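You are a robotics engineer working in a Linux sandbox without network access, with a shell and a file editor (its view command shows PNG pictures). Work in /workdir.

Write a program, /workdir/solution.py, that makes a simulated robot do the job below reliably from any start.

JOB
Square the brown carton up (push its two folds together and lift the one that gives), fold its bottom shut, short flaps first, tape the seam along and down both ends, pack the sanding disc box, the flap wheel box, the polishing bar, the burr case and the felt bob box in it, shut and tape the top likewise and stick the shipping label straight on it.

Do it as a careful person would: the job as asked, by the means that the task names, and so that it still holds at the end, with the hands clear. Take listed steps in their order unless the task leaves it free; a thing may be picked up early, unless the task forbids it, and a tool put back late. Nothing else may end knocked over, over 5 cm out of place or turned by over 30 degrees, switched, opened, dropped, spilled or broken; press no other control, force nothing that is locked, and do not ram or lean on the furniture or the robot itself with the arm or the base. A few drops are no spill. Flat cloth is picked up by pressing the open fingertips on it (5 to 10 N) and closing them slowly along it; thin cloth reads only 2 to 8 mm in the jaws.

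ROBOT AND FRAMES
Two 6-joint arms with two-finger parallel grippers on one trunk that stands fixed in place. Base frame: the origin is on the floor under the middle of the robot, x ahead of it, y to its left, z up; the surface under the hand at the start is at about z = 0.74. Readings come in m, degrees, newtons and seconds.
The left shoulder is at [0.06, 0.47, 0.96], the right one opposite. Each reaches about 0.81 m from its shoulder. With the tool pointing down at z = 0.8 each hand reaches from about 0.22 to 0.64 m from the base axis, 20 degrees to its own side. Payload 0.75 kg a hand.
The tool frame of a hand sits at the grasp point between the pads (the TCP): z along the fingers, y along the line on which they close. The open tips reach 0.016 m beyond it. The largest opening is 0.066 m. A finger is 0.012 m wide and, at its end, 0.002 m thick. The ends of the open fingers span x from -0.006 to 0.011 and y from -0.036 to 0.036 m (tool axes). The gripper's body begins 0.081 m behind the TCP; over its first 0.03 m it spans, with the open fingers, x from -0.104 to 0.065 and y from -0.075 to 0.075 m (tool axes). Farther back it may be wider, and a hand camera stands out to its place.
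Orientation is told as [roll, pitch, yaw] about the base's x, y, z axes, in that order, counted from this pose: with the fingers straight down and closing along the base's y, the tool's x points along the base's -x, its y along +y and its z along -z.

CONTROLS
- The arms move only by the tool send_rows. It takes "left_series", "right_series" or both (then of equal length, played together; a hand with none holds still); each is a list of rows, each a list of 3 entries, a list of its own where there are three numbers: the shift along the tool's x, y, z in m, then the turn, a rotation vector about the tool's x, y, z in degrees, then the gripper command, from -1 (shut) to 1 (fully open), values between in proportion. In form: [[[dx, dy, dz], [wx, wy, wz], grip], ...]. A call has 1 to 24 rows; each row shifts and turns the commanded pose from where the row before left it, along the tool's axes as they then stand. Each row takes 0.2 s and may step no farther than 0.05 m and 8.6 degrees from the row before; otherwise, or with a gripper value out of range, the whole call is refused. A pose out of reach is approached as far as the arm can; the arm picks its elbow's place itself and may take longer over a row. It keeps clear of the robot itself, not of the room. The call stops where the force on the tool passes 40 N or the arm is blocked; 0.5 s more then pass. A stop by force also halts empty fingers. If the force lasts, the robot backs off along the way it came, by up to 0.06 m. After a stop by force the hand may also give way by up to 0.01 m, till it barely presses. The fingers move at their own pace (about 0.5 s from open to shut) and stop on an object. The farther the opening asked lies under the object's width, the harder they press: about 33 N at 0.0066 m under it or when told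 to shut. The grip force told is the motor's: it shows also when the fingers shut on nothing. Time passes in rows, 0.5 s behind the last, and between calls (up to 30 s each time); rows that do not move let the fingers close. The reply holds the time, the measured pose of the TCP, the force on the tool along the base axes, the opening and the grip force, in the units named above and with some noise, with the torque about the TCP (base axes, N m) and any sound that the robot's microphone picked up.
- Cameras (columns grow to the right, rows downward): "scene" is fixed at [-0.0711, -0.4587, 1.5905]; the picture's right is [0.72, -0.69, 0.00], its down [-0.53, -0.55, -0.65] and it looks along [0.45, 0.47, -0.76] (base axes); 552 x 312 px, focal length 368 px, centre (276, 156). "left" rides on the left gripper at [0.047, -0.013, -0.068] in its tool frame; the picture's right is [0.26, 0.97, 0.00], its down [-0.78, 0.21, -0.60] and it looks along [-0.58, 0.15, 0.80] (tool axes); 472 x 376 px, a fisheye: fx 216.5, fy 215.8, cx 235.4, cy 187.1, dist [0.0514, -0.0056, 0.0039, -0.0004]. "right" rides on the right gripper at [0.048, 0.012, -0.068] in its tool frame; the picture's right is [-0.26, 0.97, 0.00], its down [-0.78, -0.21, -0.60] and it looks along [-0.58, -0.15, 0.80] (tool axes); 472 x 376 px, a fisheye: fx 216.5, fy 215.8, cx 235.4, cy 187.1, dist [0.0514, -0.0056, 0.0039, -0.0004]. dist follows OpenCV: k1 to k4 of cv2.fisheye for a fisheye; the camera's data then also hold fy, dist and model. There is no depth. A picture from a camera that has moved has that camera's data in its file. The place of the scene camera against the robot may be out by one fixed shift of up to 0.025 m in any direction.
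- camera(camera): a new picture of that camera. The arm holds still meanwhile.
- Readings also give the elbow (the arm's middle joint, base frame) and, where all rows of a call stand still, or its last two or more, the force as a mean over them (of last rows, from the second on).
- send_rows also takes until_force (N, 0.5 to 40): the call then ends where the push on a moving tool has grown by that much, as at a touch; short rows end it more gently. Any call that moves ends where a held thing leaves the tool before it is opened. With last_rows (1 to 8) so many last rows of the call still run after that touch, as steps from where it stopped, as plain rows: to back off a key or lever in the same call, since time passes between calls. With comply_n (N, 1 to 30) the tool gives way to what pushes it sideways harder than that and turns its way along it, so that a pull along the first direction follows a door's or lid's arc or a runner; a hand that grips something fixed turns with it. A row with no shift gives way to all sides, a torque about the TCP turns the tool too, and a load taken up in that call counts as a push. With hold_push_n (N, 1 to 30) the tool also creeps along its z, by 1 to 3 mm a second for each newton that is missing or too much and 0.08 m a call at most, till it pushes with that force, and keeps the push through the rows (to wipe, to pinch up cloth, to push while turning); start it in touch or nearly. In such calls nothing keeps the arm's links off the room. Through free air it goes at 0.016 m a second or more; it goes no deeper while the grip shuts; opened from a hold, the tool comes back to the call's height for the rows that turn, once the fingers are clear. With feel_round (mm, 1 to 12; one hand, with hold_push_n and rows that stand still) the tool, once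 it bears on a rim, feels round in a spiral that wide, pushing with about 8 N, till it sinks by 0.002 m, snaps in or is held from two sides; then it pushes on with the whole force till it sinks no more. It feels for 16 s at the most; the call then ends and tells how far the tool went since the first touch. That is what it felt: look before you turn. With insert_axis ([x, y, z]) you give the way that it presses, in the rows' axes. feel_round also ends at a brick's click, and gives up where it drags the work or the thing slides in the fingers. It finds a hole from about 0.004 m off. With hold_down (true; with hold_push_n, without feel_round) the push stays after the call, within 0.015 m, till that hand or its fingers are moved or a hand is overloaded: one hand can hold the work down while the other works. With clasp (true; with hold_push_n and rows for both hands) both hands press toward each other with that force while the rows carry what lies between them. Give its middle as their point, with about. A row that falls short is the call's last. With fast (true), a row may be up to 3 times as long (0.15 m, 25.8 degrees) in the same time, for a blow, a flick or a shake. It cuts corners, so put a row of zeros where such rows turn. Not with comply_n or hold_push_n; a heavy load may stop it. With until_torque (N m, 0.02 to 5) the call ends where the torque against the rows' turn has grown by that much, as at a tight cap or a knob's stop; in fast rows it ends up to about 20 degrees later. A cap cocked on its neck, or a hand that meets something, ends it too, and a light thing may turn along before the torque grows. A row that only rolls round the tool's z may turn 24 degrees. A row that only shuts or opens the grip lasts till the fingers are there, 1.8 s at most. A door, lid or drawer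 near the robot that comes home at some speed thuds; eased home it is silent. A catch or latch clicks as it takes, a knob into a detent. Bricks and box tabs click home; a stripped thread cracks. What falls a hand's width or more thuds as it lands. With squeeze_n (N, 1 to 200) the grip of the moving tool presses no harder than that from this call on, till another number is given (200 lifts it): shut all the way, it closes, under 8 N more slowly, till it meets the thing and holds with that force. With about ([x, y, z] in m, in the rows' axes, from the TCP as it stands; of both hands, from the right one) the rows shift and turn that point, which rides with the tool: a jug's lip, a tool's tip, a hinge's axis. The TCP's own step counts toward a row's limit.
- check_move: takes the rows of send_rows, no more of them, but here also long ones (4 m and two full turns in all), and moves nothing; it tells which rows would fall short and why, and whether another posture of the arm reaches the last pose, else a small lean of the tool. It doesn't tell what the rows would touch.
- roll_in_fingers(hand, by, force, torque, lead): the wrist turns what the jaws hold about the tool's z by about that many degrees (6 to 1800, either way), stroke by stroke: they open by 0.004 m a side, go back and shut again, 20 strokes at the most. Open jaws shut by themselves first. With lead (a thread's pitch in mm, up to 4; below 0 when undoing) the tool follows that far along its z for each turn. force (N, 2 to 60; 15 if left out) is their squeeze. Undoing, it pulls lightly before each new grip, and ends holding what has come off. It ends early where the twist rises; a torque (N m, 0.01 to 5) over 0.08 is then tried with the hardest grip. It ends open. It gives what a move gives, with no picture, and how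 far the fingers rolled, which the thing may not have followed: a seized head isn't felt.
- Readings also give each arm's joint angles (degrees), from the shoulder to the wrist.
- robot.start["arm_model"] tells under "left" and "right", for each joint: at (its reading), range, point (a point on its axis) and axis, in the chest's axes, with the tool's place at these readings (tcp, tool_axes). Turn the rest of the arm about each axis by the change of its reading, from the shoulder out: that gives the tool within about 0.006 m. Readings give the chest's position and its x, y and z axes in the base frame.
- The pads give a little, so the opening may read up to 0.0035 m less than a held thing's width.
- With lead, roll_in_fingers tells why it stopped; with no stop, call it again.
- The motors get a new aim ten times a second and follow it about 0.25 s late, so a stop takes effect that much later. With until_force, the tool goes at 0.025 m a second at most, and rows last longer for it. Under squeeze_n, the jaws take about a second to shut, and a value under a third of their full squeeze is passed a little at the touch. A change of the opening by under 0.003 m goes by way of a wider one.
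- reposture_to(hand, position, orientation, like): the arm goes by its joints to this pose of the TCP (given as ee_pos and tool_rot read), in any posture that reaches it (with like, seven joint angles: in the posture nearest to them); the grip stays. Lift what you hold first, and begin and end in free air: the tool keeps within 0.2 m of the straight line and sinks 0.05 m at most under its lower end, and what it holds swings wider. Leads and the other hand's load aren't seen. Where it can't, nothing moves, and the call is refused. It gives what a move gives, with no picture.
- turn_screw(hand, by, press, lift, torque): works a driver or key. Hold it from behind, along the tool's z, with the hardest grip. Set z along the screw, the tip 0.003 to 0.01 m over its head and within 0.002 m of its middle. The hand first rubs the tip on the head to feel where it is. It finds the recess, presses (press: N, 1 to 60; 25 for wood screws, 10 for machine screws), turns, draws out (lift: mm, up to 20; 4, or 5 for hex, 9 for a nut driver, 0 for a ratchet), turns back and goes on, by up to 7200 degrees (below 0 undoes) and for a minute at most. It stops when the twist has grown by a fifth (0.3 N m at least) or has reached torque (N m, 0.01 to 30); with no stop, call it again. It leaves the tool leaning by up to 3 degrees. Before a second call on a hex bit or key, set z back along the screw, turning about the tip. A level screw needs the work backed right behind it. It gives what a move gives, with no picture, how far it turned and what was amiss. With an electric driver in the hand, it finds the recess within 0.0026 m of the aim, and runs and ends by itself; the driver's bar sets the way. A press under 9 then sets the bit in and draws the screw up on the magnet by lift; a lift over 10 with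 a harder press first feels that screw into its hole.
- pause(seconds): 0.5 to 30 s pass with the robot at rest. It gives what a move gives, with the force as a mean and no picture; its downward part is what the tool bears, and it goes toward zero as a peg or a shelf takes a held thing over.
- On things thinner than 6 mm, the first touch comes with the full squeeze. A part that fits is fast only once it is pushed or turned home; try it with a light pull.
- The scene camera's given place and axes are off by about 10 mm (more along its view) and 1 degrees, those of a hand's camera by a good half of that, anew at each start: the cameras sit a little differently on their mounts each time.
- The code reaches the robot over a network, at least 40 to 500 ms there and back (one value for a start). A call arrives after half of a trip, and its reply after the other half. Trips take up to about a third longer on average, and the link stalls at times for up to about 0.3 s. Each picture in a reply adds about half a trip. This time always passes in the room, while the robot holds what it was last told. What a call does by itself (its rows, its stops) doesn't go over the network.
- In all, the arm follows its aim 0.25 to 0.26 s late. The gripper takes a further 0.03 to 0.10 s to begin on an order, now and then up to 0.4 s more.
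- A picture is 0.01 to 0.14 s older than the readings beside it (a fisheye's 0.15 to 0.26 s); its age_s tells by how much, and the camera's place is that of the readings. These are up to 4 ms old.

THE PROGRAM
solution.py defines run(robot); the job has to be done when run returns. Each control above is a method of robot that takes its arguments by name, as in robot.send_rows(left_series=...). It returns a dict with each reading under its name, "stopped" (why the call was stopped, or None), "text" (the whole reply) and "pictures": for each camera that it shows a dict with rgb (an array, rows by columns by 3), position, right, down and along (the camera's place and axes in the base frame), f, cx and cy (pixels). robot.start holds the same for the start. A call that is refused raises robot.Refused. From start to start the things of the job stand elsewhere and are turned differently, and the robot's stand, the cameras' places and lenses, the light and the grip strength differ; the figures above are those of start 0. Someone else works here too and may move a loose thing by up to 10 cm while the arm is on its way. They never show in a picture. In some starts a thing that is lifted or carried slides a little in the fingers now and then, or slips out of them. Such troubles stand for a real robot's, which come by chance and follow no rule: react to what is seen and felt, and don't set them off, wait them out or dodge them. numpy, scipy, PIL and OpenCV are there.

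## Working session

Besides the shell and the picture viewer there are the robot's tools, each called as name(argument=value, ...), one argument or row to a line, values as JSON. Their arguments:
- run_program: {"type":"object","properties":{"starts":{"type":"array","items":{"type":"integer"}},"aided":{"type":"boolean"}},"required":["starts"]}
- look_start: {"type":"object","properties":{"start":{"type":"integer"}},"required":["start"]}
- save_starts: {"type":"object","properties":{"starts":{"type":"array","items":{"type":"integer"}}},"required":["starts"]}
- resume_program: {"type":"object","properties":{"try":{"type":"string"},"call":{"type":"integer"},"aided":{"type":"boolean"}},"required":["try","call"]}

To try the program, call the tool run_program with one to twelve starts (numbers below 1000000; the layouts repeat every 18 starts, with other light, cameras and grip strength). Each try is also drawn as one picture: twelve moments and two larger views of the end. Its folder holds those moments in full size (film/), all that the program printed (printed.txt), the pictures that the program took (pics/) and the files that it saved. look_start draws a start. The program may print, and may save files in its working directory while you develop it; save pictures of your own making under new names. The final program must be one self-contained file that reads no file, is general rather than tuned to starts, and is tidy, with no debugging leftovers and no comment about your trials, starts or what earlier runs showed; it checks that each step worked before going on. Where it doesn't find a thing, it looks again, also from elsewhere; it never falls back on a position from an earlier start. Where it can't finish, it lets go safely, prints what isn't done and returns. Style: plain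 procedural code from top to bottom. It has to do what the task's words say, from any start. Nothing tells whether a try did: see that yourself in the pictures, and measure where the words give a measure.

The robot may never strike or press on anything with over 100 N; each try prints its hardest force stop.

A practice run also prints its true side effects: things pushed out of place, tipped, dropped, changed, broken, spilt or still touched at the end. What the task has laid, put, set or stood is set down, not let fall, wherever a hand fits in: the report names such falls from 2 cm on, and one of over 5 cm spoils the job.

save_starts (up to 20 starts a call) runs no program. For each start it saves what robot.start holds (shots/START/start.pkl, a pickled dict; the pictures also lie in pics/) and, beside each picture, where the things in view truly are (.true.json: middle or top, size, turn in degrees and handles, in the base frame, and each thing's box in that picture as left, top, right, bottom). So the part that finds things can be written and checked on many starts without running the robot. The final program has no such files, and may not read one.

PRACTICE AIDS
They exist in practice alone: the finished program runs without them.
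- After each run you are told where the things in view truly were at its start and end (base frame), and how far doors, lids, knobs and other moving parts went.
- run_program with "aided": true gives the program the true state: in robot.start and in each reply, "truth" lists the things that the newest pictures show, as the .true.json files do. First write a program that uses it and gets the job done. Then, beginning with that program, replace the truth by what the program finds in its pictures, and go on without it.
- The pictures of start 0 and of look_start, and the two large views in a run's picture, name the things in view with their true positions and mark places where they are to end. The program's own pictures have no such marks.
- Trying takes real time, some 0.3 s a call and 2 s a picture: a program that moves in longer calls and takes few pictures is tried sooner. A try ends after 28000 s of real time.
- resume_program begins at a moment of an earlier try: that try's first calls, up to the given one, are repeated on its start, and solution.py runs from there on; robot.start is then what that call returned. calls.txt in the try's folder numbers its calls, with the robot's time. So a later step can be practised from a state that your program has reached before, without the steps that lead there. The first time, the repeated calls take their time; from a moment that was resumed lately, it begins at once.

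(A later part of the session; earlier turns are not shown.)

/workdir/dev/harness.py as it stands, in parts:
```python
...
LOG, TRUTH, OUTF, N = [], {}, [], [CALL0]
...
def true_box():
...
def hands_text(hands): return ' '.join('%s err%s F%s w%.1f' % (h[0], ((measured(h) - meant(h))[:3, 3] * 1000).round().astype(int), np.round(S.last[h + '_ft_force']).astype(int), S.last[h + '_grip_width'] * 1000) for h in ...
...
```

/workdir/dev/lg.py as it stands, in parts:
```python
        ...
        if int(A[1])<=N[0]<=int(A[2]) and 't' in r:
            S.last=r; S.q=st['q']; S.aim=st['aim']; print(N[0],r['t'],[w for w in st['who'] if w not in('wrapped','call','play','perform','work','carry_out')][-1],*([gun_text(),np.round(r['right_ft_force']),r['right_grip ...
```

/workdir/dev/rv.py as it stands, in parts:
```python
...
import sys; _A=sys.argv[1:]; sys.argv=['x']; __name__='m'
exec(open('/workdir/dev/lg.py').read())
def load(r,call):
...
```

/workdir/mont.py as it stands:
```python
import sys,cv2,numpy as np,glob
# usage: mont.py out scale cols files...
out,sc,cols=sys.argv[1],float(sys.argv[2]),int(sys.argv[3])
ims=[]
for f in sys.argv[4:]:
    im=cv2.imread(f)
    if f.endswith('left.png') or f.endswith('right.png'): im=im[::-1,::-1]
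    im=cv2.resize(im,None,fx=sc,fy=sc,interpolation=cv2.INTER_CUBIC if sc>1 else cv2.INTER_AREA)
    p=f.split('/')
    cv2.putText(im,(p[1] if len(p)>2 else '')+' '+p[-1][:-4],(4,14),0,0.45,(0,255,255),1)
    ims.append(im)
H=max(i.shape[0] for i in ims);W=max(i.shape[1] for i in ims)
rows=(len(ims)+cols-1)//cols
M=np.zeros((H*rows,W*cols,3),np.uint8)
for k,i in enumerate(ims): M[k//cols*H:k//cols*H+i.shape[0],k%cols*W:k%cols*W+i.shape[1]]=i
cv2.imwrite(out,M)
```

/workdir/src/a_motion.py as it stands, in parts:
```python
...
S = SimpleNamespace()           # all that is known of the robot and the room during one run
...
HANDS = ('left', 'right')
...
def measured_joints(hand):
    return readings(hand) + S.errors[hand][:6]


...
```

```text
truly, at the end (base frame, m): brown carton middle [0.451, 0.062, 0.79], turned -58.0 degrees; sanding disc box middle [0.217, 0.325, 0.759], turned -117.0 degrees; brown carton inside top [0.386, 0.021, 0.748], turned -58.0 degrees; flap wheel box middle [0.336, 0.36, 0.758], turned 86.0 degrees; polishing bar middle [0.242, 0.57, 0.753], turned -93.0 degrees; burr case middle [0.422, -0.354, 0.751], turned 5.0 degrees; felt bob box middle [0.224, -0.393, 0.757], turned -86.0 degrees; shipping label middle [0.479, 0.358, 0.815], turned -105.0 degrees; brown carton back top flap middle [0.323, -0.023, 0.876], turned to -0.2 degrees (shut 90.0, open 0.0); brown carton right top flap middle [0.446, -0.074, 0.872], turned to 0.9 degrees (shut 90.0, open 0.0); brown carton left top flap middle [0.343, 0.091, 0.86], turned to 47.0 degrees (shut 90.0, open 0.0); brown carton front top flap middle [0.47, 0.074, 0.869], turned to -35.4 degrees (shut 90.0, open 0.0); brown carton back wall middle [0.323, -0.023, 0.79], turned to 91.5 degrees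 (shut 90.0, open 0.0); brown carton right wall middle [0.446, -0.075, 0.79], turned to 88.5 degrees (shut 90.0, open 0.0); brown carton left wall middle [0.327, 0.114, 0.79], turned to 88.5 degrees (shut 90.0, open 0.0); red tape gun middle [0.428, -0.198, 0.769], turned 1.0 degrees
truly, parts that move: brown carton left top flap turns from 90 (shut) to 0 (open) degrees: 0 at the start, 0 to 47 on the way, 47 at the end; brown carton left wall turns from 90 (shut) to 0 (open) degrees: 2 at the start, 2 to 135.1 on the way, 88.5 at the end; brown carton front top flap turns from 90 (shut) to 0 (open) degrees: 0 at the start, -35.4 to 1.8 on the way, -35.4 at the end; brown carton left bottom flap turns from 90 (shut) to 0 (open) degrees: 0 at the start, 0 to 133.8 on the way, 89.9 at the end; brown carton front bottom flap turns from 90 (shut) to 0 (open) degrees: 0 at the start, 0 to 90.3 on the way, 90.2 at the end; brown carton right wall turns from 90 (shut) to 0 (open) degrees: 2 at the start, 2 to 135.1 on the way, 88.5 at the end; brown carton right bottom flap turns from 90 (shut) to 0 (open) degrees: -0 at the start, -0 to 133.4 on the way, 89.9 at the end; brown carton back wall turns from 90 (shut) to 0 (open) degrees: 178 at the start, 45 to 178 on the way, 91.5 at the end
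FAILED in 6: the carton is not to be made out

start 6: the program ran to its end; ended at 1578 s after 533 calls; force stops 0; side effects: none; picture: runs/053_start6/film.png
truly, at the start (base frame, m): brown carton middle [0.356, 0.14, 0.742], turned -101.0 degrees; sanding disc box middle [0.372, 0.536, 0.759], turned 117.0 degrees; brown carton inside top [0.315, 0.148, 0.818], turned -101.0 degrees; flap wheel box middle [0.264, 0.333, 0.758], turned 93.0 degrees; polishing bar middle [0.363, 0.385, 0.753], turned -43.0 degrees; burr case middle [0.304, -0.396, 0.751], turned -89.0 degrees; felt bob box middle [0.442, -0.333, 0.757], turned 76.0 degrees; shipping label middle [0.579, 0.294, 0.815], turned -91.0 degrees; brown carton back wall middle [0.328, -0.008, 0.751], turned to 178.0 degrees (shut 90.0, open 0.0); brown carton back bottom flap middle [0.244, 0.009, 0.751], turned to 0.0 degrees (shut 90.0, open 0.0); brown carton back top flap middle [0.413, -0.024, 0.751], turned to 0.0 degrees (shut 90.0, open 0.0); brown carton left wall middle [0.363, 0.174, 0.748], turned to 2.0 degrees (shut 90.0, open 0.0); brown carton left bottom flap middle [0.282, 0.19, 0.748], turned to 0.0 degrees (shut 90.0, open 0.0); brown carton front bottom flap middle [0.272, 0.156, 0.742], turned to 0.0 degrees (shut 90.0, open 0.0); label feeder middle [0.617, 0.294, 0.777], turned -91.0 degrees; brown carton left top flap middle [0.444, 0.159, 0.748], turned to 0.0 degrees (shut 90.0, open 0.0)
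truly, at the end (base frame, m): brown carton middle [0.432, 0.054, 0.79], turned -33.0 degrees; brown carton inside top [0.391, -0.011, 0.748], turned -33.0 degrees; shipping label middle [0.41, 0.021, 0.84], turned -123.0 degrees; red tape gun middle [0.517, -0.216, 0.769], turned 2.0 degrees; label feeder middle [0.617, 0.294, 0.777], turned -91.0 degrees; brown carton back wall middle [0.351, -0.077, 0.79], turned to 90.7 degrees (shut 90.0, open 0.0); brown carton back top flap middle [0.371, -0.045, 0.838], turned to 90.0 degrees (shut 90.0, open 0.0)
truly, parts that move: brown carton back wall turns from 90 (shut) to 0 (open) degrees: 178 at the start, 45 to 178 on the way, 90.7 at the end; brown carton back bottom flap turns from 90 (shut) to 0 (open) degrees: 0 at the start, 0 to 90.3 on the way, 90 at the end; brown carton back top flap turns from 90 (shut) to 0 (open) degrees: 0 at the start, -77.4 to 90.3 on the way, 90 at the end; brown carton left wall turns from 90 (shut) to 0 (open) degrees: 2 at the start, 2 to 135 on the way, 89.3 at the end; brown carton left bottom flap turns from 90 (shut) to 0 (open) degrees: 0 at the start, 0 to 133.6 on the way, 89.7 at the end; brown carton front bottom flap turns from 90 (shut) to 0 (open) degrees: 0 at the start, 0 to 90.3 on the way, 90 at the end; brown carton left top flap turns from 90 (shut) to 0 (open) degrees: 0 at the start, 0 to 131.1 on the way, 90 at the end; brown carton front top flap turns from 90 (shut) to 0 (open) degrees: 0 at the start, -79.7 to 90.3 on the way, 90.3 at the end
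ok

start 7: the program ran to its end; ended at 1867 s after 650 calls; force stops 2, the hardest at 48 N; side effects: none; picture: runs/053_start7/film.png
truly, at the start (base frame, m): sanding disc box middle [0.383, 0.287, 0.759], turned -108.0 degrees; brown carton inside top [0.269, 0.073, 0.818], turned -88.0 degrees; flap wheel box middle [0.373, 0.423, 0.758], turned -6.0 degrees; polishing bar middle [0.586, 0.164, 0.753], turned -114.0 degrees; burr case middle [0.39, -0.424, 0.751], turned -167.0 degrees; felt bob box middle [0.339, -0.502, 0.757], turned 167.0 degrees; shipping label middle [0.547, 0.316, 0.815], turned -59.0 degrees; brown carton back wall middle [0.316, -0.075, 0.751], turned to 178.0 degrees (shut 90.0, open 0.0); brown carton back top flap middle [0.403, -0.072, 0.751], turned to 0.0 degrees (shut 90.0, open 0.0); brown carton back bottom flap middle [0.23, -0.078, 0.751], turned to 0.0 degrees (shut 90.0, open 0.0); brown carton left wall middle [0.31, 0.109, 0.748], turned to 2.0 degrees (shut 90.0, open 0.0); brown carton left top flap middle [0.392, 0.112, 0.748], turned to 0.0 degrees (shut 90.0, open 0.0); brown carton left bottom flap middle [0.228, 0.107, 0.748], turned to 0.0 degrees (shut 90.0, open 0.0); red tape gun middle [0.479, -0.246, 0.769], turned -4.0 degrees; brown carton front top flap middle [0.398, 0.077, 0.742], turned to 0.0 degrees (shut 90.0, open 0.0); brown carton front bottom flap middle [0.225, 0.071, 0.742], turned to 0.0 degrees (shut 90.0, open 0.0)
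truly, at the end (base frame, m): brown carton middle [0.468, 0.029, 0.79], turned -36.0 degrees; brown carton inside top [0.423, -0.033, 0.748], turned -36.0 degrees; shipping label middle [0.446, -0.003, 0.84], turned -125.0 degrees; red tape gun middle [0.484, -0.243, 0.769], turned -4.0 degrees; label feeder middle [0.579, 0.335, 0.777], turned -59.0 degrees; brown carton back wall middle [0.383, -0.099, 0.79], turned to 92.2 degrees (shut 90.0, open 0.0); brown carton back top flap middle [0.405, -0.068, 0.838], turned to 90.0 degrees (shut 90.0, open 0.0)
truly, parts that move: brown carton back wall turns from 90 (shut) to 0 (open) degrees: 178 at the start, 45 to 178 on the way, 92.2 at the end; brown carton back top flap turns from 90 (shut) to 0 (open) degrees: 0 at the start, -79.1 to 90.3 on the way, 90 at the end; brown carton back bottom flap turns from 90 (shut) to 0 (open) degrees: 0 at the start, 0 to 90.4 on the way, 90 at the end; brown carton left wall turns from 90 (shut) to 0 (open) degrees: 2 at the start, 2 to 135 on the way, 87.8 at the end; brown carton left top flap turns from 90 (shut) to 0 (open) degrees: 0 at the start, 0 to 131.1 on the way, 90 at the end; brown carton left bottom flap turns from 90 (shut) to 0 (open) degrees: 0 at the start, 0 to 133.5 on the way, 89.7 at the end; brown carton front top flap turns from 90 (shut) to 0 (open) degrees: 0 at the start, -83.3 to 90.3 on the way, 90.3 at the end; brown carton front bottom flap turns from 90 (shut) to 0 (open) degrees: 0 at the start, 0 to 90.4 on the way, 90 at the end
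ok

start 8: the program ran to its end; ended at 1943 s after 870 calls; force stops 0; side effects: none; picture: runs/053_start8/film.png
truly, at the start (base frame, m): sanding disc box middle [0.416, 0.315, 0.759], turned 57.0 degrees; brown carton inside top [0.427, 0.065, 0.818], turned -90.0 degrees; flap wheel box middle [0.44, 0.504, 0.758], turned 57.0 degrees; polishing bar middle [0.536, 0.335, 0.753], turned 146.0 degrees; burr case middle [0.432, -0.42, 0.751], turned 3.0 degrees; felt bob box middle [0.591, -0.437, 0.757], turned 32.0 degrees; shipping label middle [0.654, 0.286, 0.815], turned -124.0 degrees; brown carton left bottom flap middle [0.386, 0.1, 0.748], turned to 0.0 degrees (shut 90.0, open 0.0); brown carton left wall middle [0.469, 0.1, 0.748], turned to 2.0 degrees (shut 90.0, open 0.0); brown carton front bottom flap middle [0.382, 0.065, 0.742], turned to 0.0 degrees (shut 90.0, open 0.0); brown carton left top flap middle [0.551, 0.1, 0.748], turned to 0.0 degrees (shut 90.0, open 0.0); brown carton back bottom flap middle [0.382, -0.085, 0.751], turned to 0.0 degrees (shut 90.0, open 0.0); brown carton back wall middle [0.468, -0.085, 0.751], turned to 178.0 degrees (shut 90.0, open 0.0); label feeder middle [0.686, 0.265, 0.777], turned -124.0 degrees; brown carton back top flap middle [0.555, -0.085, 0.751], turned to 0.0 degrees (shut 90.0, open 0.0)
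truly, at the end (base frame, m): brown carton middle [0.345, -0.112, 0.864], turned -29.0 degrees; sanding disc box middle [0.416, 0.315, 0.759], turned 57.0 degrees; flap wheel box middle [0.44, 0.504, 0.758], turned 57.0 degrees; polishing bar middle [0.536, 0.335, 0.753], turned 146.0 degrees; burr case middle [0.432, -0.42, 0.751], turned 3.0 degrees; felt bob box middle [0.591, -0.437, 0.757], turned 32.0 degrees; shipping label middle [0.654, 0.286, 0.815], turned -124.0 degrees; brown carton front bottom flap middle [0.36, -0.086, 0.935], turned to 53.0 degrees (shut 90.0, open 0.0); brown carton left bottom flap middle [0.319, -0.011, 0.909], turned to 88.2 degrees (shut 90.0, open 0.0); brown carton back bottom flap middle [0.408, -0.006, 0.935], turned to 52.6 degrees (shut 90.0, open 0.0); brown carton left wall middle [0.287, 0.009, 0.864], turned to 88.6 degrees (shut 90.0, open 0.0); brown carton back wall middle [0.423, 0.02, 0.864], turned to 91.4 degrees (shut 90.0, open 0.0); brown carton right bottom flap middle [0.449, -0.081, 0.909], turned to 88.1 degrees (shut 90.0, open 0.0); brown carton left top flap middle [0.287, 0.009, 0.782], turned to 0.0 degrees (shut 90.0, open 0.0); brown carton right wall middle [0.482, -0.1, 0.864], turned to 88.6 degrees (shut 90.0, open 0.0); brown carton front top flap middle [0.346, -0.112, 0.778], turned to 0.7 degrees (shut 90.0, open 0.0)
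truly, parts that move: brown carton left bottom flap turns from 90 (shut) to 0 (open) degrees: 0 at the start, 0 to 133.8 on the way, 88.2 at the end; brown carton left wall turns from 90 (shut) to 0 (open) degrees: 2 at the start, 2 to 135 on the way, 88.6 at the end; brown carton front bottom flap turns from 90 (shut) to 0 (open) degrees: 0 at the start, 0 to 90.3 on the way, 53 at the end; brown carton left top flap turns from 90 (shut) to 0 (open) degrees: 0 at the start, 0 to 0 on the way, 0 at the end; brown carton back bottom flap turns from 90 (shut) to 0 (open) degrees: 0 at the start, 0 to 90.3 on the way, 52.6 at the end; brown carton back wall turns from 90 (shut) to 0 (open) degrees: 178 at the start, 45 to 178 on the way, 91.4 at the end; brown carton back top flap turns from 90 (shut) to 0 (open) degrees: 0 at the start, 0 to 1.4 on the way, 0.5 at the end; brown carton right bottom flap turns from 90 (shut) to 0 (open) degrees: -0 at the start, -0 to 133.3 on the way, 88.1 at the end
FAILED in 5: the carton does not take the shape that it should

start 9: the program ran to its end; ended at 885 s after 327 calls; force stops 0; side effects: none; picture: runs/053_start9/film.png
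truly, at the start (base frame, m): sanding disc box middle [0.353, 0.426, 0.759], turned -76.0 degrees; brown carton inside top [0.403, 0.181, 0.818], turned -117.0 degrees; flap wheel box middle [0.295, 0.521, 0.758], turned -171.0 degrees; polishing bar middle [0.406, 0.56, 0.753], turned 131.0 degrees; burr case middle [0.323, -0.317, 0.751], turned -84.0 degrees; felt bob box middle [0.427, -0.337, 0.757], turned -28.0 degrees; shipping label middle [0.52, 0.491, 0.815], turned -77.0 degrees; brown carton back bottom flap middle [0.295, 0.067, 0.751], turned to 0.0 degrees (shut 90.0, open 0.0); brown carton back wall middle [0.372, 0.028, 0.751], turned to 178.0 degrees (shut 90.0, open 0.0); brown carton back top flap middle [0.449, -0.011, 0.751], turned to 0.0 degrees (shut 90.0, open 0.0); brown carton left bottom flap middle [0.382, 0.23, 0.748], turned to 0.0 degrees (shut 90.0, open 0.0); brown carton front bottom flap middle [0.363, 0.201, 0.742], turned to 0.0 degrees (shut 90.0, open 0.0); red tape gun middle [0.456, -0.154, 0.769], turned 8.0 degrees; label feeder middle [0.557, 0.5, 0.777], turned -77.0 degrees; brown carton left wall middle [0.456, 0.193, 0.748], turned to 2.0 degrees (shut 90.0, open 0.0); brown carton front top flap middle [0.517, 0.123, 0.742], turned to 0.0 degrees (shut 90.0, open 0.0)
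truly, at the end (base frame, m): brown carton middle [0.318, -0.064, 0.864], turned -26.0 degrees; sanding disc box middle [0.353, 0.426, 0.759], turned -76.0 degrees; brown carton inside top [0.352, 0.004, 0.906], turned -26.0 degrees; flap wheel box middle [0.295, 0.521, 0.758], turned -171.0 degrees; polishing bar middle [0.406, 0.56, 0.753], turned 131.0 degrees; burr case middle [0.323, -0.317, 0.751], turned -84.0 degrees; felt bob box middle [0.427, -0.337, 0.757], turned -28.0 degrees; shipping label middle [0.52, 0.491, 0.815], turned -77.0 degrees; brown carton left bottom flap middle [0.286, 0.037, 0.908], turned to 89.9 degrees (shut 90.0, open 0.0); brown carton right bottom flap middle [0.418, -0.028, 0.908], turned to 89.9 degrees (shut 90.0, open 0.0); brown carton right wall middle [0.453, -0.045, 0.864], turned to 89.9 degrees (shut 90.0, open 0.0); brown carton left wall middle [0.252, 0.054, 0.864], turned to 89.9 degrees (shut 90.0, open 0.0); brown carton back bottom flap middle [0.369, 0.039, 0.912], turned to 90.1 degrees (shut 90.0, open 0.0); brown carton front bottom flap middle [0.335, -0.03, 0.912], turned to 90.2 degrees (shut 90.0, open 0.0); brown carton back wall middle [0.386, 0.074, 0.864], turned to 90.1 degrees (shut 90.0, open 0.0); red tape gun middle [0.466, -0.163, 0.769], turned 4.0 degrees
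truly, parts that move: brown carton back bottom flap turns from 90 (shut) to 0 (open) degrees: 0 at the start, 0 to 90.4 on the way, 90.1 at the end; brown carton back wall turns from 90 (shut) to 0 (open) degrees: 178 at the start, 45 to 178 on the way, 90.1 at the end; brown carton back top flap turns from 90 (shut) to 0 (open) degrees: 0 at the start, 0 to 1.3 on the way, 0.9 at the end; brown carton left bottom flap turns from 90 (shut) to 0 (open) degrees: 0 at the start, 0 to 133.6 on the way, 89.9 at the end; brown carton front bottom flap turns from 90 (shut) to 0 (open) degrees: 0 at the start, 0 to 90.4 on the way, 90.2 at the end; brown carton left wall turns from 90 (shut) to 0 (open) degrees: 2 at the start, 2 to 135.1 on the way, 89.9 at the end; brown carton front top flap turns from 90 (shut) to 0 (open) degrees: 0 at the start, -7.1 to 3.3 on the way, -1.8 at the end; brown carton left top flap turns from 90 (shut) to 0 (open) degrees: 0 at the start, 0 to 0 on the way, -0 at the end
FAILED in 5: the carton does not take the shape that it should

start 10: the program ran to its end; ended at 1510 s after 491 calls; force stops 0; side effects: none; picture: runs/053_start10/film.png
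truly, at the start (base frame, m): sanding disc box middle [0.363, 0.309, 0.759], turned 42.0 degrees; brown carton inside top [0.303, 0.1, 0.818], turned -90.0 degrees; flap wheel box middle [0.246, 0.445, 0.758], turned -136.0 degrees; polishing bar middle [0.561, 0.139, 0.753], turned -170.0 degrees; burr case middle [0.283, -0.48, 0.751], turned 35.0 degrees; felt bob box middle [0.391, -0.41, 0.757], turned -14.0 degrees; shipping label middle [0.473, 0.345, 0.815], turned -90.0 degrees; brown carton back bottom flap middle [0.259, -0.05, 0.751], turned to 0.0 degrees (shut 90.0, open 0.0); brown carton back wall middle [0.345, -0.05, 0.751], turned to 178.0 degrees (shut 90.0, open 0.0); brown carton back top flap middle [0.431, -0.05, 0.751], turned to 0.0 degrees (shut 90.0, open 0.0); brown carton front bottom flap middle [0.259, 0.1, 0.742], turned to 0.0 degrees (shut 90.0, open 0.0); brown carton left wall middle [0.345, 0.135, 0.748], turned to 2.0 degrees (shut 90.0, open 0.0); brown carton left bottom flap middle [0.263, 0.135, 0.748], turned to 0.0 degrees (shut 90.0, open 0.0); brown carton left top flap middle [0.427, 0.135, 0.748], turned to 0.0 degrees (shut 90.0, open 0.0); label feeder middle [0.511, 0.345, 0.777], turned -90.0 degrees; brown carton front top flap middle [0.431, 0.1, 0.742], turned to 0.0 degrees (shut 90.0, open 0.0)
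truly, at the end (base frame, m): brown carton middle [0.474, 0.018, 0.79], turned -34.0 degrees; shipping label middle [0.45, -0.013, 0.84], turned -124.0 degrees; red tape gun middle [0.368, -0.268, 0.769], turned -4.0 degrees; label feeder middle [0.511, 0.345, 0.777], turned -90.0 degrees; brown carton back wall middle [0.388, -0.11, 0.79], turned to 90.0 degrees (shut 90.0, open 0.0); brown carton back top flap middle [0.41, -0.078, 0.838], turned to 90.1 degrees (shut 90.0, open 0.0); brown carton right wall middle [0.524, -0.109, 0.79], turned to 90.0 degrees (shut 90.0, open 0.0)
truly, parts that move: brown carton back bottom flap turns from 90 (shut) to 0 (open) degrees: 0 at the start, 0 to 90.4 on the way, 90 at the end; brown carton back wall turns from 90 (shut) to 0 (open) degrees: 178 at the start, 45 to 178 on the way, 90 at the end; brown carton back top flap turns from 90 (shut) to 0 (open) degrees: 0 at the start, -76.6 to 90.3 on the way, 90.1 at the end; brown carton front bottom flap turns from 90 (shut) to 0 (open) degrees: 0 at the start, 0 to 90.4 on the way, 90 at the end; brown carton left wall turns from 90 (shut) to 0 (open) degrees: 2 at the start, 2 to 135 on the way, 90 at the end; brown carton left bottom flap turns from 90 (shut) to 0 (open) degrees: 0 at the start, 0 to 133.4 on the way, 89.7 at the end; brown carton left top flap turns from 90 (shut) to 0 (open) degrees: 0 at the start, 0 to 131.1 on the way, 90 at the end; brown carton front top flap turns from 90 (shut) to 0 (open) degrees: 0 at the start, -78.3 to 90.3 on the way, 90.3 at the end
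ok

start 13: the program ran to its end; ended at 1366 s after 489 calls; force stops 0; side effects: none; picture: runs/053_start13/film.png
truly, at the start (base frame, m): brown carton middle [0.345, 0.15, 0.742], turned -90.0 degrees; sanding disc box middle [0.244, 0.519, 0.759], turned 133.0 degrees; brown carton inside top [0.303, 0.15, 0.818], turned -90.0 degrees; flap wheel box middle [0.354, 0.532, 0.758], turned -36.0 degrees; polishing bar middle [0.556, 0.234, 0.753], turned 130.0 degrees; burr case middle [0.271, -0.387, 0.751], turned 114.0 degrees; felt bob box middle [0.384, -0.366, 0.757], turned -19.0 degrees; shipping label middle [0.473, 0.395, 0.815], turned -90.0 degrees; brown carton back wall middle [0.345, 0.0, 0.751], turned to 178.0 degrees (shut 90.0, open 0.0); brown carton back top flap middle [0.431, 0.0, 0.751], turned to 0.0 degrees (shut 90.0, open 0.0); brown carton back bottom flap middle [0.259, 0.0, 0.751], turned to 0.0 degrees (shut 90.0, open 0.0); brown carton front top flap middle [0.431, 0.15, 0.742], turned to 0.0 degrees (shut 90.0, open 0.0); brown carton left wall middle [0.345, 0.185, 0.748], turned to 2.0 degrees (shut 90.0, open 0.0); brown carton front bottom flap middle [0.259, 0.15, 0.742], turned to 0.0 degrees (shut 90.0, open 0.0); brown carton left top flap middle [0.428, 0.185, 0.748], turned to 0.0 degrees (shut 90.0, open 0.0); red tape gun middle [0.363, -0.215, 0.769], turned 0.0 degrees
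truly, at the end (base frame, m): brown carton middle [0.319, -0.077, 0.864], turned -27.0 degrees; sanding disc box middle [0.244, 0.519, 0.759], turned 133.0 degrees; flap wheel box middle [0.354, 0.532, 0.758], turned -36.0 degrees; polishing bar middle [0.556, 0.234, 0.753], turned 130.0 degrees; burr case middle [0.271, -0.387, 0.751], turned 114.0 degrees; felt bob box middle [0.384, -0.366, 0.757], turned -19.0 degrees; shipping label middle [0.473, 0.395, 0.815], turned -90.0 degrees; brown carton front bottom flap middle [0.333, -0.05, 0.935], turned to 52.9 degrees (shut 90.0, open 0.0); brown carton back bottom flap middle [0.378, 0.031, 0.935], turned to 52.8 degrees (shut 90.0, open 0.0); brown carton left bottom flap middle [0.29, 0.024, 0.91], turned to 87.8 degrees (shut 90.0, open 0.0); brown carton left wall middle [0.256, 0.042, 0.864], turned to 89.0 degrees (shut 90.0, open 0.0); brown carton right bottom flap middle [0.421, -0.043, 0.91], turned to 87.8 degrees (shut 90.0, open 0.0); brown carton back wall middle [0.392, 0.058, 0.864], turned to 91.0 degrees (shut 90.0, open 0.0); brown carton front top flap middle [0.319, -0.076, 0.778], turned to 1.2 degrees (shut 90.0, open 0.0); brown carton left top flap middle [0.256, 0.042, 0.782], turned to -0.0 degrees (shut 90.0, open 0.0); red tape gun middle [0.369, -0.216, 0.769], turned 0.0 degrees
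truly, parts that move: brown carton back wall turns from 90 (shut) to 0 (open) degrees: 178 at the start, 45 to 178 on the way, 91 at the end; brown carton back top flap turns from 90 (shut) to 0 (open) degrees: 0 at the start, -0.1 to 1.2 on the way, -0.1 at the end; brown carton back bottom flap turns from 90 (shut) to 0 (open) degrees: 0 at the start, 0 to 90.3 on the way, 52.8 at the end; brown carton front top flap turns from 90 (shut) to 0 (open) degrees: 0 at the start, 0 to 2 on the way, 1.2 at the end; brown carton left wall turns from 90 (shut) to 0 (open) degrees: 2 at the start, 2 to 135 on the way, 89 at the end; brown carton front bottom flap turns from 90 (shut) to 0 (open) degrees: 0 at the start, 0 to 90.3 on the way, 52.9 at the end; brown carton left top flap turns from 90 (shut) to 0 (open) degrees: 0 at the start, 0 to 0 on the way, -0 at the end; brown carton left bottom flap turns from 90 (shut) to 0 (open) degrees: 0 at the start, 0 to 133.5 on the way, 87.8 at the end
FAILED in 5: the carton does not take the shape that it should

start 15: the program ran to its end; ended at 940 s after 319 calls; force stops 0; side effects: none; picture: runs/053_start15/film.png
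truly, at the start (base frame, m): sanding disc box middle [0.357, 0.542, 0.759], turned -1.0 degrees; brown carton inside top [0.34, 0.18, 0.818], turned -117.0 degrees; flap wheel box middle [0.432, 0.366, 0.758], turned -82.0 degrees; polishing bar middle [0.296, 0.375, 0.753], turned 18.0 degrees; burr case middle [0.284, -0.327, 0.751], turned -142.0 degrees; felt bob box middle [0.439, -0.347, 0.757], turned -140.0 degrees; shipping label middle [0.545, 0.382, 0.815], turned -100.0 degrees; brown carton back wall middle [0.31, 0.027, 0.751], turned to 178.0 degrees (shut 90.0, open 0.0); brown carton back bottom flap middle [0.233, 0.066, 0.751], turned to 0.0 degrees (shut 90.0, open 0.0); brown carton back top flap middle [0.387, -0.011, 0.751], turned to 0.0 degrees (shut 90.0, open 0.0); brown carton left bottom flap middle [0.32, 0.23, 0.748], turned to 0.0 degrees (shut 90.0, open 0.0); brown carton front bottom flap middle [0.301, 0.2, 0.742], turned to 0.0 degrees (shut 90.0, open 0.0); brown carton left wall middle [0.393, 0.193, 0.748], turned to 2.0 degrees (shut 90.0, open 0.0); red tape gun middle [0.359, -0.198, 0.769], turned -2.0 degrees; brown carton front top flap middle [0.455, 0.122, 0.742], turned to 0.0 degrees (shut 90.0, open 0.0); label feeder middle [0.583, 0.376, 0.777], turned -100.0 degrees
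truly, at the end (base frame, m): brown carton middle [0.323, -0.059, 0.864], turned -27.0 degrees; sanding disc box middle [0.357, 0.542, 0.759], turned -1.0 degrees; brown carton inside top [0.359, 0.01, 0.906], turned -27.0 degrees; flap wheel box middle [0.432, 0.366, 0.758], turned -82.0 degrees; polishing bar middle [0.296, 0.375, 0.753], turned 18.0 degrees; burr case middle [0.284, -0.327, 0.751], turned -142.0 degrees; felt bob box middle [0.439, -0.347, 0.757], turned -140.0 degrees; shipping label middle [0.545, 0.382, 0.815], turned -100.0 degrees; brown carton left bottom flap middle [0.293, 0.044, 0.908], turned to 90.0 degrees (shut 90.0, open 0.0); brown carton right bottom flap middle [0.424, -0.024, 0.908], turned to 90.0 degrees (shut 90.0, open 0.0); brown carton right wall middle [0.458, -0.042, 0.864], turned to 89.8 degrees (shut 90.0, open 0.0); brown carton left wall middle [0.26, 0.061, 0.864], turned to 89.8 degrees (shut 90.0, open 0.0); brown carton back bottom flap middle [0.377, 0.044, 0.912], turned to 90.3 degrees (shut 90.0, open 0.0); brown carton front bottom flap middle [0.341, -0.025, 0.912], turned to 90.2 degrees (shut 90.0, open 0.0); brown carton back wall middle [0.394, 0.078, 0.864], turned to 90.2 degrees (shut 90.0, open 0.0); brown carton right top flap middle [0.458, -0.042, 0.782], turned to 0.0 degrees (shut 90.0, open 0.0)
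truly, parts that move: brown carton back wall turns from 90 (shut) to 0 (open) degrees: 178 at the start, 45 to 178 on the way, 90.2 at the end; brown carton back bottom flap turns from 90 (shut) to 0 (open) degrees: 0 at the start, 0 to 90.4 on the way, 90.3 at the end; brown carton back top flap turns from 90 (shut) to 0 (open) degrees: 0 at the start, -0.1 to 1.8 on the way, 1.6 at the end; brown carton left bottom flap turns from 90 (shut) to 0 (open) degrees: 0 at the start, 0 to 133.6 on the way, 90 at the end; brown carton front bottom flap turns from 90 (shut) to 0 (open) degrees: 0 at the start, 0 to 90.4 on the way, 90.2 at the end; brown carton left wall turns from 90 (shut) to 0 (open) degrees: 2 at the start, 2 to 135 on the way, 89.8 at the end; brown carton front top flap turns from 90 (shut) to 0 (open) degrees: 0 at the start, -1.7 to 5 on the way, 0 at the end; brown carton left top flap turns from 90 (shut) to 0 (open) degrees: 0 at the start, 0 to 0 on the way, -0 at the end
FAILED in 5: the carton does not take the shape that it should

start 16: the program ran to its end; ended at 328 s after 141 calls; force stops 2, the hardest at 61 N; side effects: none; picture: runs/053_start16/film.png
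truly, at the start (base frame, m): sanding disc box middle [0.26, 0.32, 0.759], turned 106.0 degrees; brown carton inside top [0.345, 0.1, 0.818], turned -76.0 degrees; flap wheel box middle [0.262, 0.44, 0.758], turned 68.0 degrees; polishing bar middle [0.364, 0.487, 0.753], turned -63.0 degrees; burr case middle [0.24, -0.41, 0.751], turned -150.0 degrees; felt bob box middle [0.439, -0.403, 0.757], turned -22.0 degrees; shipping label middle [0.388, 0.333, 0.815], turned -94.0 degrees; brown carton back bottom flap middle [0.339, -0.057, 0.751], turned to 0.0 degrees (shut 90.0, open 0.0); label feeder middle [0.426, 0.33, 0.777], turned -94.0 degrees; brown carton back wall middle [0.422, -0.035, 0.751], turned to 178.0 degrees (shut 90.0, open 0.0); brown carton front bottom flap middle [0.302, 0.089, 0.742], turned to 0.0 degrees (shut 90.0, open 0.0); brown carton left bottom flap middle [0.297, 0.124, 0.748], turned to 0.0 degrees (shut 90.0, open 0.0); brown carton left wall middle [0.377, 0.144, 0.748], turned to 2.0 degrees (shut 90.0, open 0.0); red tape gun middle [0.383, -0.23, 0.769], turned -5.0 degrees; brown carton left top flap middle [0.457, 0.164, 0.748], turned to 0.0 degrees (shut 90.0, open 0.0); brown carton back top flap middle [0.506, -0.014, 0.751], turned to 0.0 degrees (shut 90.0, open 0.0)
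truly, at the end (base frame, m): brown carton middle [0.346, 0.111, 0.742], turned -92.0 degrees; sanding disc box middle [0.26, 0.32, 0.759], turned 106.0 degrees; brown carton inside top [0.304, 0.112, 0.818], turned -92.0 degrees; flap wheel box middle [0.262, 0.44, 0.758], turned 68.0 degrees; polishing bar middle [0.364, 0.487, 0.753], turned -63.0 degrees; burr case middle [0.24, -0.41, 0.751], turned -150.0 degrees; felt bob box middle [0.439, -0.403, 0.757], turned -22.0 degrees; shipping label middle [0.389, 0.333, 0.815], turned -94.0 degrees; brown carton left bottom flap middle [0.264, 0.148, 0.748], turned to 0.0 degrees (shut 90.0, open 0.0); brown carton back bottom flap middle [0.255, -0.037, 0.751], turned to 0.0 degrees (shut 90.0, open 0.0); brown carton front bottom flap middle [0.259, 0.113, 0.742], turned to 0.1 degrees (shut 90.0, open 0.0); brown carton back wall middle [0.341, -0.039, 0.751], turned to 178.0 degrees (shut 90.0, open 0.0); brown carton left wall middle [0.347, 0.146, 0.748], turned to 2.0 degrees (shut 90.0, open 0.0); brown carton back top flap middle [0.428, -0.042, 0.751], turned to 0.0 degrees (shut 90.0, open 0.0); brown carton left top flap middle [0.429, 0.143, 0.748], turned to 0.0 degrees (shut 90.0, open 0.0); brown carton front top flap middle [0.432, 0.108, 0.742], turned to 0.1 degrees (shut 90.0, open 0.0)
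truly, parts that move: brown carton back bottom flap turns from 90 (shut) to 0 (open) degrees: 0 at the start, 0 to 0 on the way, 0 at the end; brown carton back wall turns from 90 (shut) to 0 (open) degrees: 178 at the start, 178 to 178 on the way, 178 at the end; brown carton front bottom flap turns from 90 (shut) to 0 (open) degrees: 0 at the start, 0 to 0.1 on the way, 0.1 at the end; brown carton left bottom flap turns from 90 (shut) to 0 (open) degrees: 0 at the start, 0 to 0 on the way, 0 at the end; brown carton left wall turns from 90 (shut) to 0 (open) degrees: 2 at the start, 2 to 2 on the way, 2 at the end; brown carton left top flap turns from 90 (shut) to 0 (open) degrees: 0 at the start, 0 to 0 on the way, 0 at the end; brown carton back top flap turns from 90 (shut) to 0 (open) degrees: 0 at the start, 0 to 0 on the way, 0 at the end; brown carton front top flap turns from 90 (shut) to 0 (open) degrees: 0 at the start, 0 to 0.1 on the way, 0.1 at the end
FAILED in 1: the carton does not take the shape that it should
```

```bash
cd /workdir; cat > t.sh <<'E'
#!/bin/bash
# t.sh RUN : troubles only, collapsed
for d in $(ls -dv runs/$(printf %03d $1)_start${2:-*}); do echo "== ${d##*start}"; awk '/ STEP /{s=$4} /TROUBLE|STOP|TAPED False|thud|END|label \[/{ if ($0 ~ /place label/) next; c=$1; $1="";$2=""; gsub(/TROUBLE |wrapped|work_until|<lambda>|insist|carry_out|[\x27,]/,""); gsub(/  +/," "); k=substr($0,1,'${3:-120}'); if(!(k in n)){o[++m]=k}; n[k]=n[k] " " s ":" c} END{for(i=1;i<=m;i++) print substr(n[o[i]],1,44), "|" o[i]}' $d/out.txt; done
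E
chmod +x t.sh; ./t.sh 53
```

```text
== 1
 12:473 | label [-2. -0.] -2.1 {name: shipping label centre: [0.445 -0.011 0.899] size: [0.06 0.09 0.0] yaw: -123.0 tilt: 30 foot
 12:485 | label [-1. -5.] 2.2 {name: shipping label centre: [0.442 -0.011 0.84] size: [0.06 0.09 0.0] yaw: -122.0 tilt: 0 foot_to
 12:486 | END ok cpu 237
== 3
 5:185 | a hand has not met what it should [lay_tape work perform play]
 5:202 | TAPED False
 7:309 7:329 | a hand has not met what it should [bend work perform play]
 7:346 | the carton does not take the shape that it should [_run_code <module> run spread_long_flaps ]
 7:346 | END FAILED in 7: the carton does not take the shape that it should cpu 203
== 4
 5:199 | TAPED False
 11:438 | the tape gun does not sit in the hand as it should [ lay_tape ready_gun see_gun_hold]
 11:441 | the right arm cannot go straight to where it is needed [ lay_tape back_off perform]
 12:504 | label [-4. 4.] -1.8 {name: shipping label centre: [0.448 -0.004 0.899] size: [0.06 0.09 0.0] yaw: -126.0 tilt: 30 foot_
 12:516 | label [-1. -6.] 1.1 {name: shipping label centre: [0.441 -0.007 0.84] size: [0.06 0.09 0.0] yaw: -124.0 tilt: 0 foot_to
 12:517 | END ok cpu 204
== 5
 5:205 | TAPED False
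 6:276 | the carton is not to be made out [run turn_over tip_carton see_carton]
 6:276 | END FAILED in 6: the carton is not to be made out cpu 135
== 6
 5:165 5:178 5:191 5:204 | a hand has not met what it should [ready_gun take_gun perform play]
 5:192 5:205 5:205 | the left arm cannot go straight to where it is needed [ lay_tape back_off perform]
 5:209 5:209 | the left arm cannot go straight to where it is needed [tape_seam lay_tape back_off perform]
 5:216 | TAPED False
 8:368 | STOP stopped in row 11 (right hand): the held thing left the tool; the commanded pose is now the measured one t: 1062.0
 8:368 | an arm was stopped on its way [pack_item go_to_start travel play]
 8:375 | the left arm cannot go straight to where it is needed [run pack back_off perform]
 12:520 | label [-1. 1.] -0.3 {name: shipping label centre: [0.414 0.019 0.897] size: [0.06 0.09 0.0] yaw: -123.0 tilt: 30 foot_t
 12:532 | label [-2. -3.] 0.6 {name: shipping label centre: [0.41 0.021 0.84] size: [0.06 0.09 0.0] yaw: -123.0 tilt: 0 foot_top_
 12:533 | END ok cpu 218
== 7
 5:164 5:176 5:188 5:200 5:219 | a hand has not met what it should [ready_gun take_gun perform play]
 5:189 5:201 5:201 | the left arm cannot go straight to where it is needed [ lay_tape back_off perform]
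 5:205 5:205 | the left arm cannot go straight to where it is needed [tape_seam lay_tape back_off perform]
 5:212 5:275 | TAPED False
 5:232 | STOP stopped in row 5 (right hand): the force on the tool passed its limit at 40 N (the readings are from after the sto
 5:232 | an arm was stopped on its way [ready_gun take_gun perform play]
 5:258 | a hand has not met what it should [lay_tape work perform play]
 8:395 | the fingers have missed the flap wheel box [run pack pack_item grip]
 10:517 | STOP stopped in row 8 (left hand): the force on the tool passed its limit at 48 N (the readings are from after the stop
 10:517 | an arm was stopped on its way [bend work perform play]
 11:573 | the tape gun does not sit in the hand as it should [ lay_tape ready_gun see_gun_hold]
 11:576 | the right arm cannot go straight to where it is needed [ lay_tape back_off perform]
 12:638 | label [-2. 1.] -1.3 {name: shipping label centre: [0.45 -0.005 0.896] size: [0.06 0.09 0.0] yaw: -127.0 tilt: 30 foot_t
 12:649 | label [-2. -4.] 1.3 {name: shipping label centre: [0.446 -0.003 0.84] size: [0.06 0.09 0.0] yaw: -125.0 tilt: 0 foot_to
 12:650 | END ok cpu 267
== 8
 5:163 | STOP stopped in row 13 (right hand): the held thing left the tool; the commanded pose is now the measured one t: 540.9 
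 5:163 | an arm was stopped on its way [ready_gun see_gun_hold go_to_start travel play]
 5:198 5:231 5:264 5:408 5:441 5:474 5:507 5 | the tape gun is not to be found [ ready_gun take_gun find search_for]
 5:270 5:513 5:758 | the left arm cannot go straight to where it is needed [tape_seam lay_tape back_off perform]
 5:272 5:272 5:515 5:760 | the right arm cannot go straight to where it is needed [tape_seam lay_tape back_off perform]
 5:302 5:335 5:368 5:546 5:579 5:612 5:791 5 | the tape gun is not to be found [ put_gun_back take_gun find search_for]
 5:374 5:618 5:863 | the left arm cannot go straight to where it is needed [run tape_seam back_off perform]
 5:376 5:376 5:620 5:865 | the right arm cannot go straight to where it is needed [run tape_seam back_off perform]
 5:380 5:625 5:870 | TAPED False
 5:870 | the carton does not take the shape that it should [_run_code <module> run tape_seam ]
 5:870 | END FAILED in 5: the carton does not take the shape that it should cpu 141
== 9
 5:218 5:263 5:327 | TAPED False
 5:270 5:283 5:296 5:309 | a hand has not met what it should [ready_gun take_gun perform play]
 5:310 5:310 | the left arm cannot go straight to where it is needed [ lay_tape back_off perform]
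 5:314 5:314 | the left arm cannot go straight to where it is needed [tape_seam lay_tape back_off perform]
 5:327 | the carton does not take the shape that it should [_run_code <module> run tape_seam ]
 5:327 | END FAILED in 5: the carton does not take the shape that it should cpu 102
== 10
 8:309 | STOP stopped in row 10 (right hand): the held thing left the tool; the commanded pose is now the measured one t: 924.6 
 8:309 | an arm was stopped on its way [pack pack_item perform play]
 8:316 | the left arm cannot go straight to where it is needed [run pack back_off perform]
 12:478 | label [0. 2.] -0.3 {name: shipping label centre: [0.459 -0.017 0.896] size: [0.06 0.09 0.0] yaw: -123.0 tilt: 30 foot_t
 12:490 | label [-3. -2.] 0.7 {name: shipping label centre: [0.45 -0.013 0.84] size: [0.06 0.09 0.0] yaw: -124.0 tilt: 0 foot_top
 12:491 | END ok cpu 261
== 13
 5:171 5:197 5:223 5:249 5:282 5:308 5:334 5 | the tape gun does not sit in the hand as it should [ lay_tape ready_gun see_gun_hold]
 5:174 5:200 5:226 5:252 5:285 5:311 5:337 5 | the right arm cannot go straight to where it is needed [ lay_tape back_off perform]
 5:255 5:255 5:366 5:366 5:477 5:477 | the left arm cannot go straight to where it is needed [tape_seam lay_tape back_off perform]
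 5:256 5:256 5:367 5:367 5:478 5:478 | the right arm cannot go straight to where it is needed [tape_seam lay_tape back_off perform]
 5:267 5:378 5:489 | TAPED False
 5:489 | the carton does not take the shape that it should [_run_code <module> run tape_seam ]
 5:489 | END FAILED in 5: the carton does not take the shape that it should cpu 92
== 15
 5:212 | STOP stopped in row 19 (right hand): the arm was blocked; the commanded pose is now the measured one t: 664.7 left_ee_p
 5:212 | an arm was stopped on its way [lay_tape work perform play]
 5:215 5:260 5:300 | the right arm cannot go straight to where it is needed [tape_seam lay_tape back_off perform]
 5:219 | STOP None t: 683.6 left_ee_pos: [0.3203 0.4538 1.0006] left_tool_rot: [2.1 -1.3 -3.0] left_ft_force: [3.6 -0.9 1.2] lef
 5:219 | an arm was stopped on its way [put_gun_back go_to_start travel play]
 5:222 5:222 | the right arm cannot go straight to where it is needed [ lay_tape back_off perform]
 5:239 5:279 5:319 | TAPED False
 5:257 5:297 | the right arm cannot go straight to where it is needed [ lay_tape work perform]
 5:319 | the carton does not take the shape that it should [_run_code <module> run tape_seam ]
 5:319 | END FAILED in 5: the carton does not take the shape that it should cpu 97
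== 16
 1:114 | STOP stopped in row 6 (left hand): the force on the tool passed its limit at 47 N (the readings are from after the stop
 1:114 1:127 | an arm was stopped on its way [open_carton work perform play]
 1:127 | STOP stopped in row 6 (left hand): the force on the tool passed its limit at 61 N (the readings are from after the stop
 1:141 | the carton does not take the shape that it should [_run_code <module> run square_up ]
 1:141 | END FAILED in 1: the carton does not take the shape that it should cpu 55
```

```bash
cd /workdir && python - <<'E'
s=open('dev/lg.py').read()
s=s.replace("[hands_text(HANDS),'|',true_box()])","[hands_text(['right']),S.q['right'].round(),(measured_joints('right')-S.q['right']).round(1),[TRUTH.get('red tape gun',{}).get(k) for k in ('centre','yaw','tilt')]] if 'r' in A else [hands_text(['left']),S.q['left'].round(),(measured_joints('left')-S.q['left']).round(1)] if 'l' in A else [hands_text(HANDS),'|',true_box()])")
open('dev/lg.py','w').write(s)
E
python dev/lg.py 53_6 161 166 r; python dev/lg.py 53_6 223 228 r; python dev/lg.py 53_7 229 232 r; echo; python dev/lg.py 53_8 158 165 r; ls runs/053_start8/film; python mont.py view/a.png 0.8 3 runs/053_start8/film/*0[3-5]*
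```

```text
161 493.5 travel r err[ 1  0 -1] F[-5 -3  0] w65.9 [  31.   28.   86.   -0.   66. -151.] [-0.2  0.2 -0.2  0.2 -0.1 -0.3] [[0.51, -0.216, 0.769], 3.0, 0] 
162 494.5 travel r err[2 0 0] F[-2 -2  0] w65.9 [  31.   28.   86.   -0.   66. -152.] [-0.2  0.1 -0.1  0.2 -0.2  0. ] [[0.51, -0.216, 0.769], 3.0, 0] 
164 497.5 travel r err[2 0 1] F[1 0 4] w65.9 [  35.   18.  105.  -16.   41. -137.] [-0.4  0.1 -0.4  0.5  0.  -0.7] [[0.51, -0.216, 0.769], 3.0, 0] 
165 499.1 take_gun r err[14 15 42] F[ 0 -2 34] w49.9 [  35.   26.  108.  -21.   31. -131.] [ 0.3 -4.3 -1.2  0.4 -0.8  2.2] [[0.51, -0.216, 0.769], 3.0, 0] 
166 501.3 wait r err[14 15 41] F[-2 -2 37] w49.9 [  35.   26.  108.  -21.   31. -131.] [ 0.3 -4.2 -1.1  0.4 -1.   3. ] [[0.51, -0.216, 0.769], 3.0, 0] 
223 624.0 take_gun r err[1 0 0] F[0 0 2] w49.5 [  31.   33.   91.   -0.   56. -152.] [-0.1  0.2 -0.4 -0.1  0.4  0.1] [[0.51, -0.216, 0.769], 3.0, 0] 
224 625.7 take_gun r err[-1 -1  0] F[1 0 2] w49.5 [  31.   38.   92.   -0.   50. -152.] [ 0.  -0.1  0.4 -0.2 -0.3  0. ] [[0.51, -0.216, 0.769], 3.0, 0] 
225 628.3 stay r err[-2 -1 -2] F[-1 -1  5] w21.8 [  31.   38.   92.   -0.   50. -152.] [ 0.   0.1  0.5 -0.1 -0.3 -0.1] [[0.51, -0.217, 0.769], 3.0, 0] 
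226 632.2 take_gun r err[ 0  1 -1] F[-6 -3 -4] w21.8 [  29.   33.   77.   -0.   70. -154.] [ 0.2 -0.   0.2 -0.2 -0.4 -0.3] [[0.547, -0.212, 0.849], 4.0, 37] 
227 635.1 take_gun r err[1 2 2] F[ 1  0 -7] w21.8 [  27.   35.   58.   -0.   88. -156.] [ 0.1 -0.  -0.2 -0.1 -0.3 -0.1] [[0.572, -0.21, 0.929], 4.0, 46] 
228 636.3 stay r err[1 2 4] F[ 5  2 -5] w21.5 [  27.   35.   58.   -0.   88. -156.] [ 0.1 -0.2 -0.3 -0.1 -0.2 -0.1] [[0.572, -0.21, 0.931], 4.0, 46] 
229 620.8 travel r err[ 1 -1  0] F[-4 -3  2] w66.0 [  36.   13.  114.  -21.   39. -125.] [-0.1  0.  -0.  -0.2  0.   0.2] [[0.479, -0.246, 0.769], -4.0, 0] 
231 623.0 travel r err[ 0  0 -1] F[ 5  4 -1] w66.0 [  36.   13.  115.  -20.   39. -126.] [ 0.2  0.1  0.1 -0.5 -0.   0.4] [[0.479, -0.246, 0.769], -4.0, 0] 
232 624.7 take_gun r err[ 4  7 25] F[-1  0 -4] w49.9 [  36.   21.  117.  -27.   28. -117.] [ 0.3 -3.1 -0.9  2.3  1.7 -1.3] [[0.479, -0.246, 0.769], -4.0, 0] 

158 526.4 stay r err[-1  0 -2] F[ 2 -1  7] w21.9 [  21.   38.   95.  -10.   28. -158.] [ 0.1  0.1  0.5 -0.5 -0.6  0.6] [[0.603, -0.28, 0.769], 7.0, 0] 
159 529.3 take_gun r err[-3 -2 -3] F[-1  0 -7] w22.1 [  20.   32.   91.   -7.   38. -161.] [-0.2 -0.2  1.   0.5 -0.6 -0.8] [[0.618, -0.279, 0.82], 8.0, 21] 
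160 532.0 take_gun r err[1 1 3] F[ 0  0 -8] w21.9 [  20.   27.   83.   -6.   51. -164.] [-0.1 -0.5  0.4  0.4 -0.8 -0.2] [[0.632, -0.277, 0.897], 8.0, 25] 
161 533.5 stay r err[1 0 4] F[ 0  0 -8] w21.9 [  20.   27.   83.   -6.   51. -164.] [-0.1 -0.5  0.2  0.4 -0.5 -0.2] [[0.632, -0.277, 0.899], 8.0, 25] 
162 537.5 travel r err[2 0 7] F[ 1  0 -7] w21.9 [  20.   27.   83.   -6.   51. -164.] [-0.2 -0.7 -0.   0.4 -0.4 -0.3] [[0.633, -0.277, 0.902], 8.0, 25] 
163 540.9 travel r err[  93  -55 -109] F[1 1 3] w0.0 [  56.   14.   54.  -32.   84. -133.] [-16.3   3.6  12.7  11.3 -15.4 -13.4] [[0.486, -0.251, 0.767], 64.0, 176] 
164 543.2 wait r err[ 0  0 -1] F[1 1 2] w0.0 [  40.   17.   67.  -21.   68. -147.] [-0.1  0.   0.2  0.2 -0.1  0. ] [[0.486, -0.251, 0.767], 64.0, 176] 
165 546.1 back_off r err[ 0  0 -3] F[-1  0  2] w0.0 [  40.   17.   67.  -21.   68. -147.] [-0.1  0.1  0.3  0.2 -0.1 -0.1] [[0.486, -0.251, 0.767], 64.0, 176] 
00_0s.png
01_49s.png
02_101s.png
03_162s.png
04_296s.png
05_490s.png
06_671s.png
07_874s.png
08_1077s.png
09_1328s.png
10_1638s.png
11_1943s.png
```

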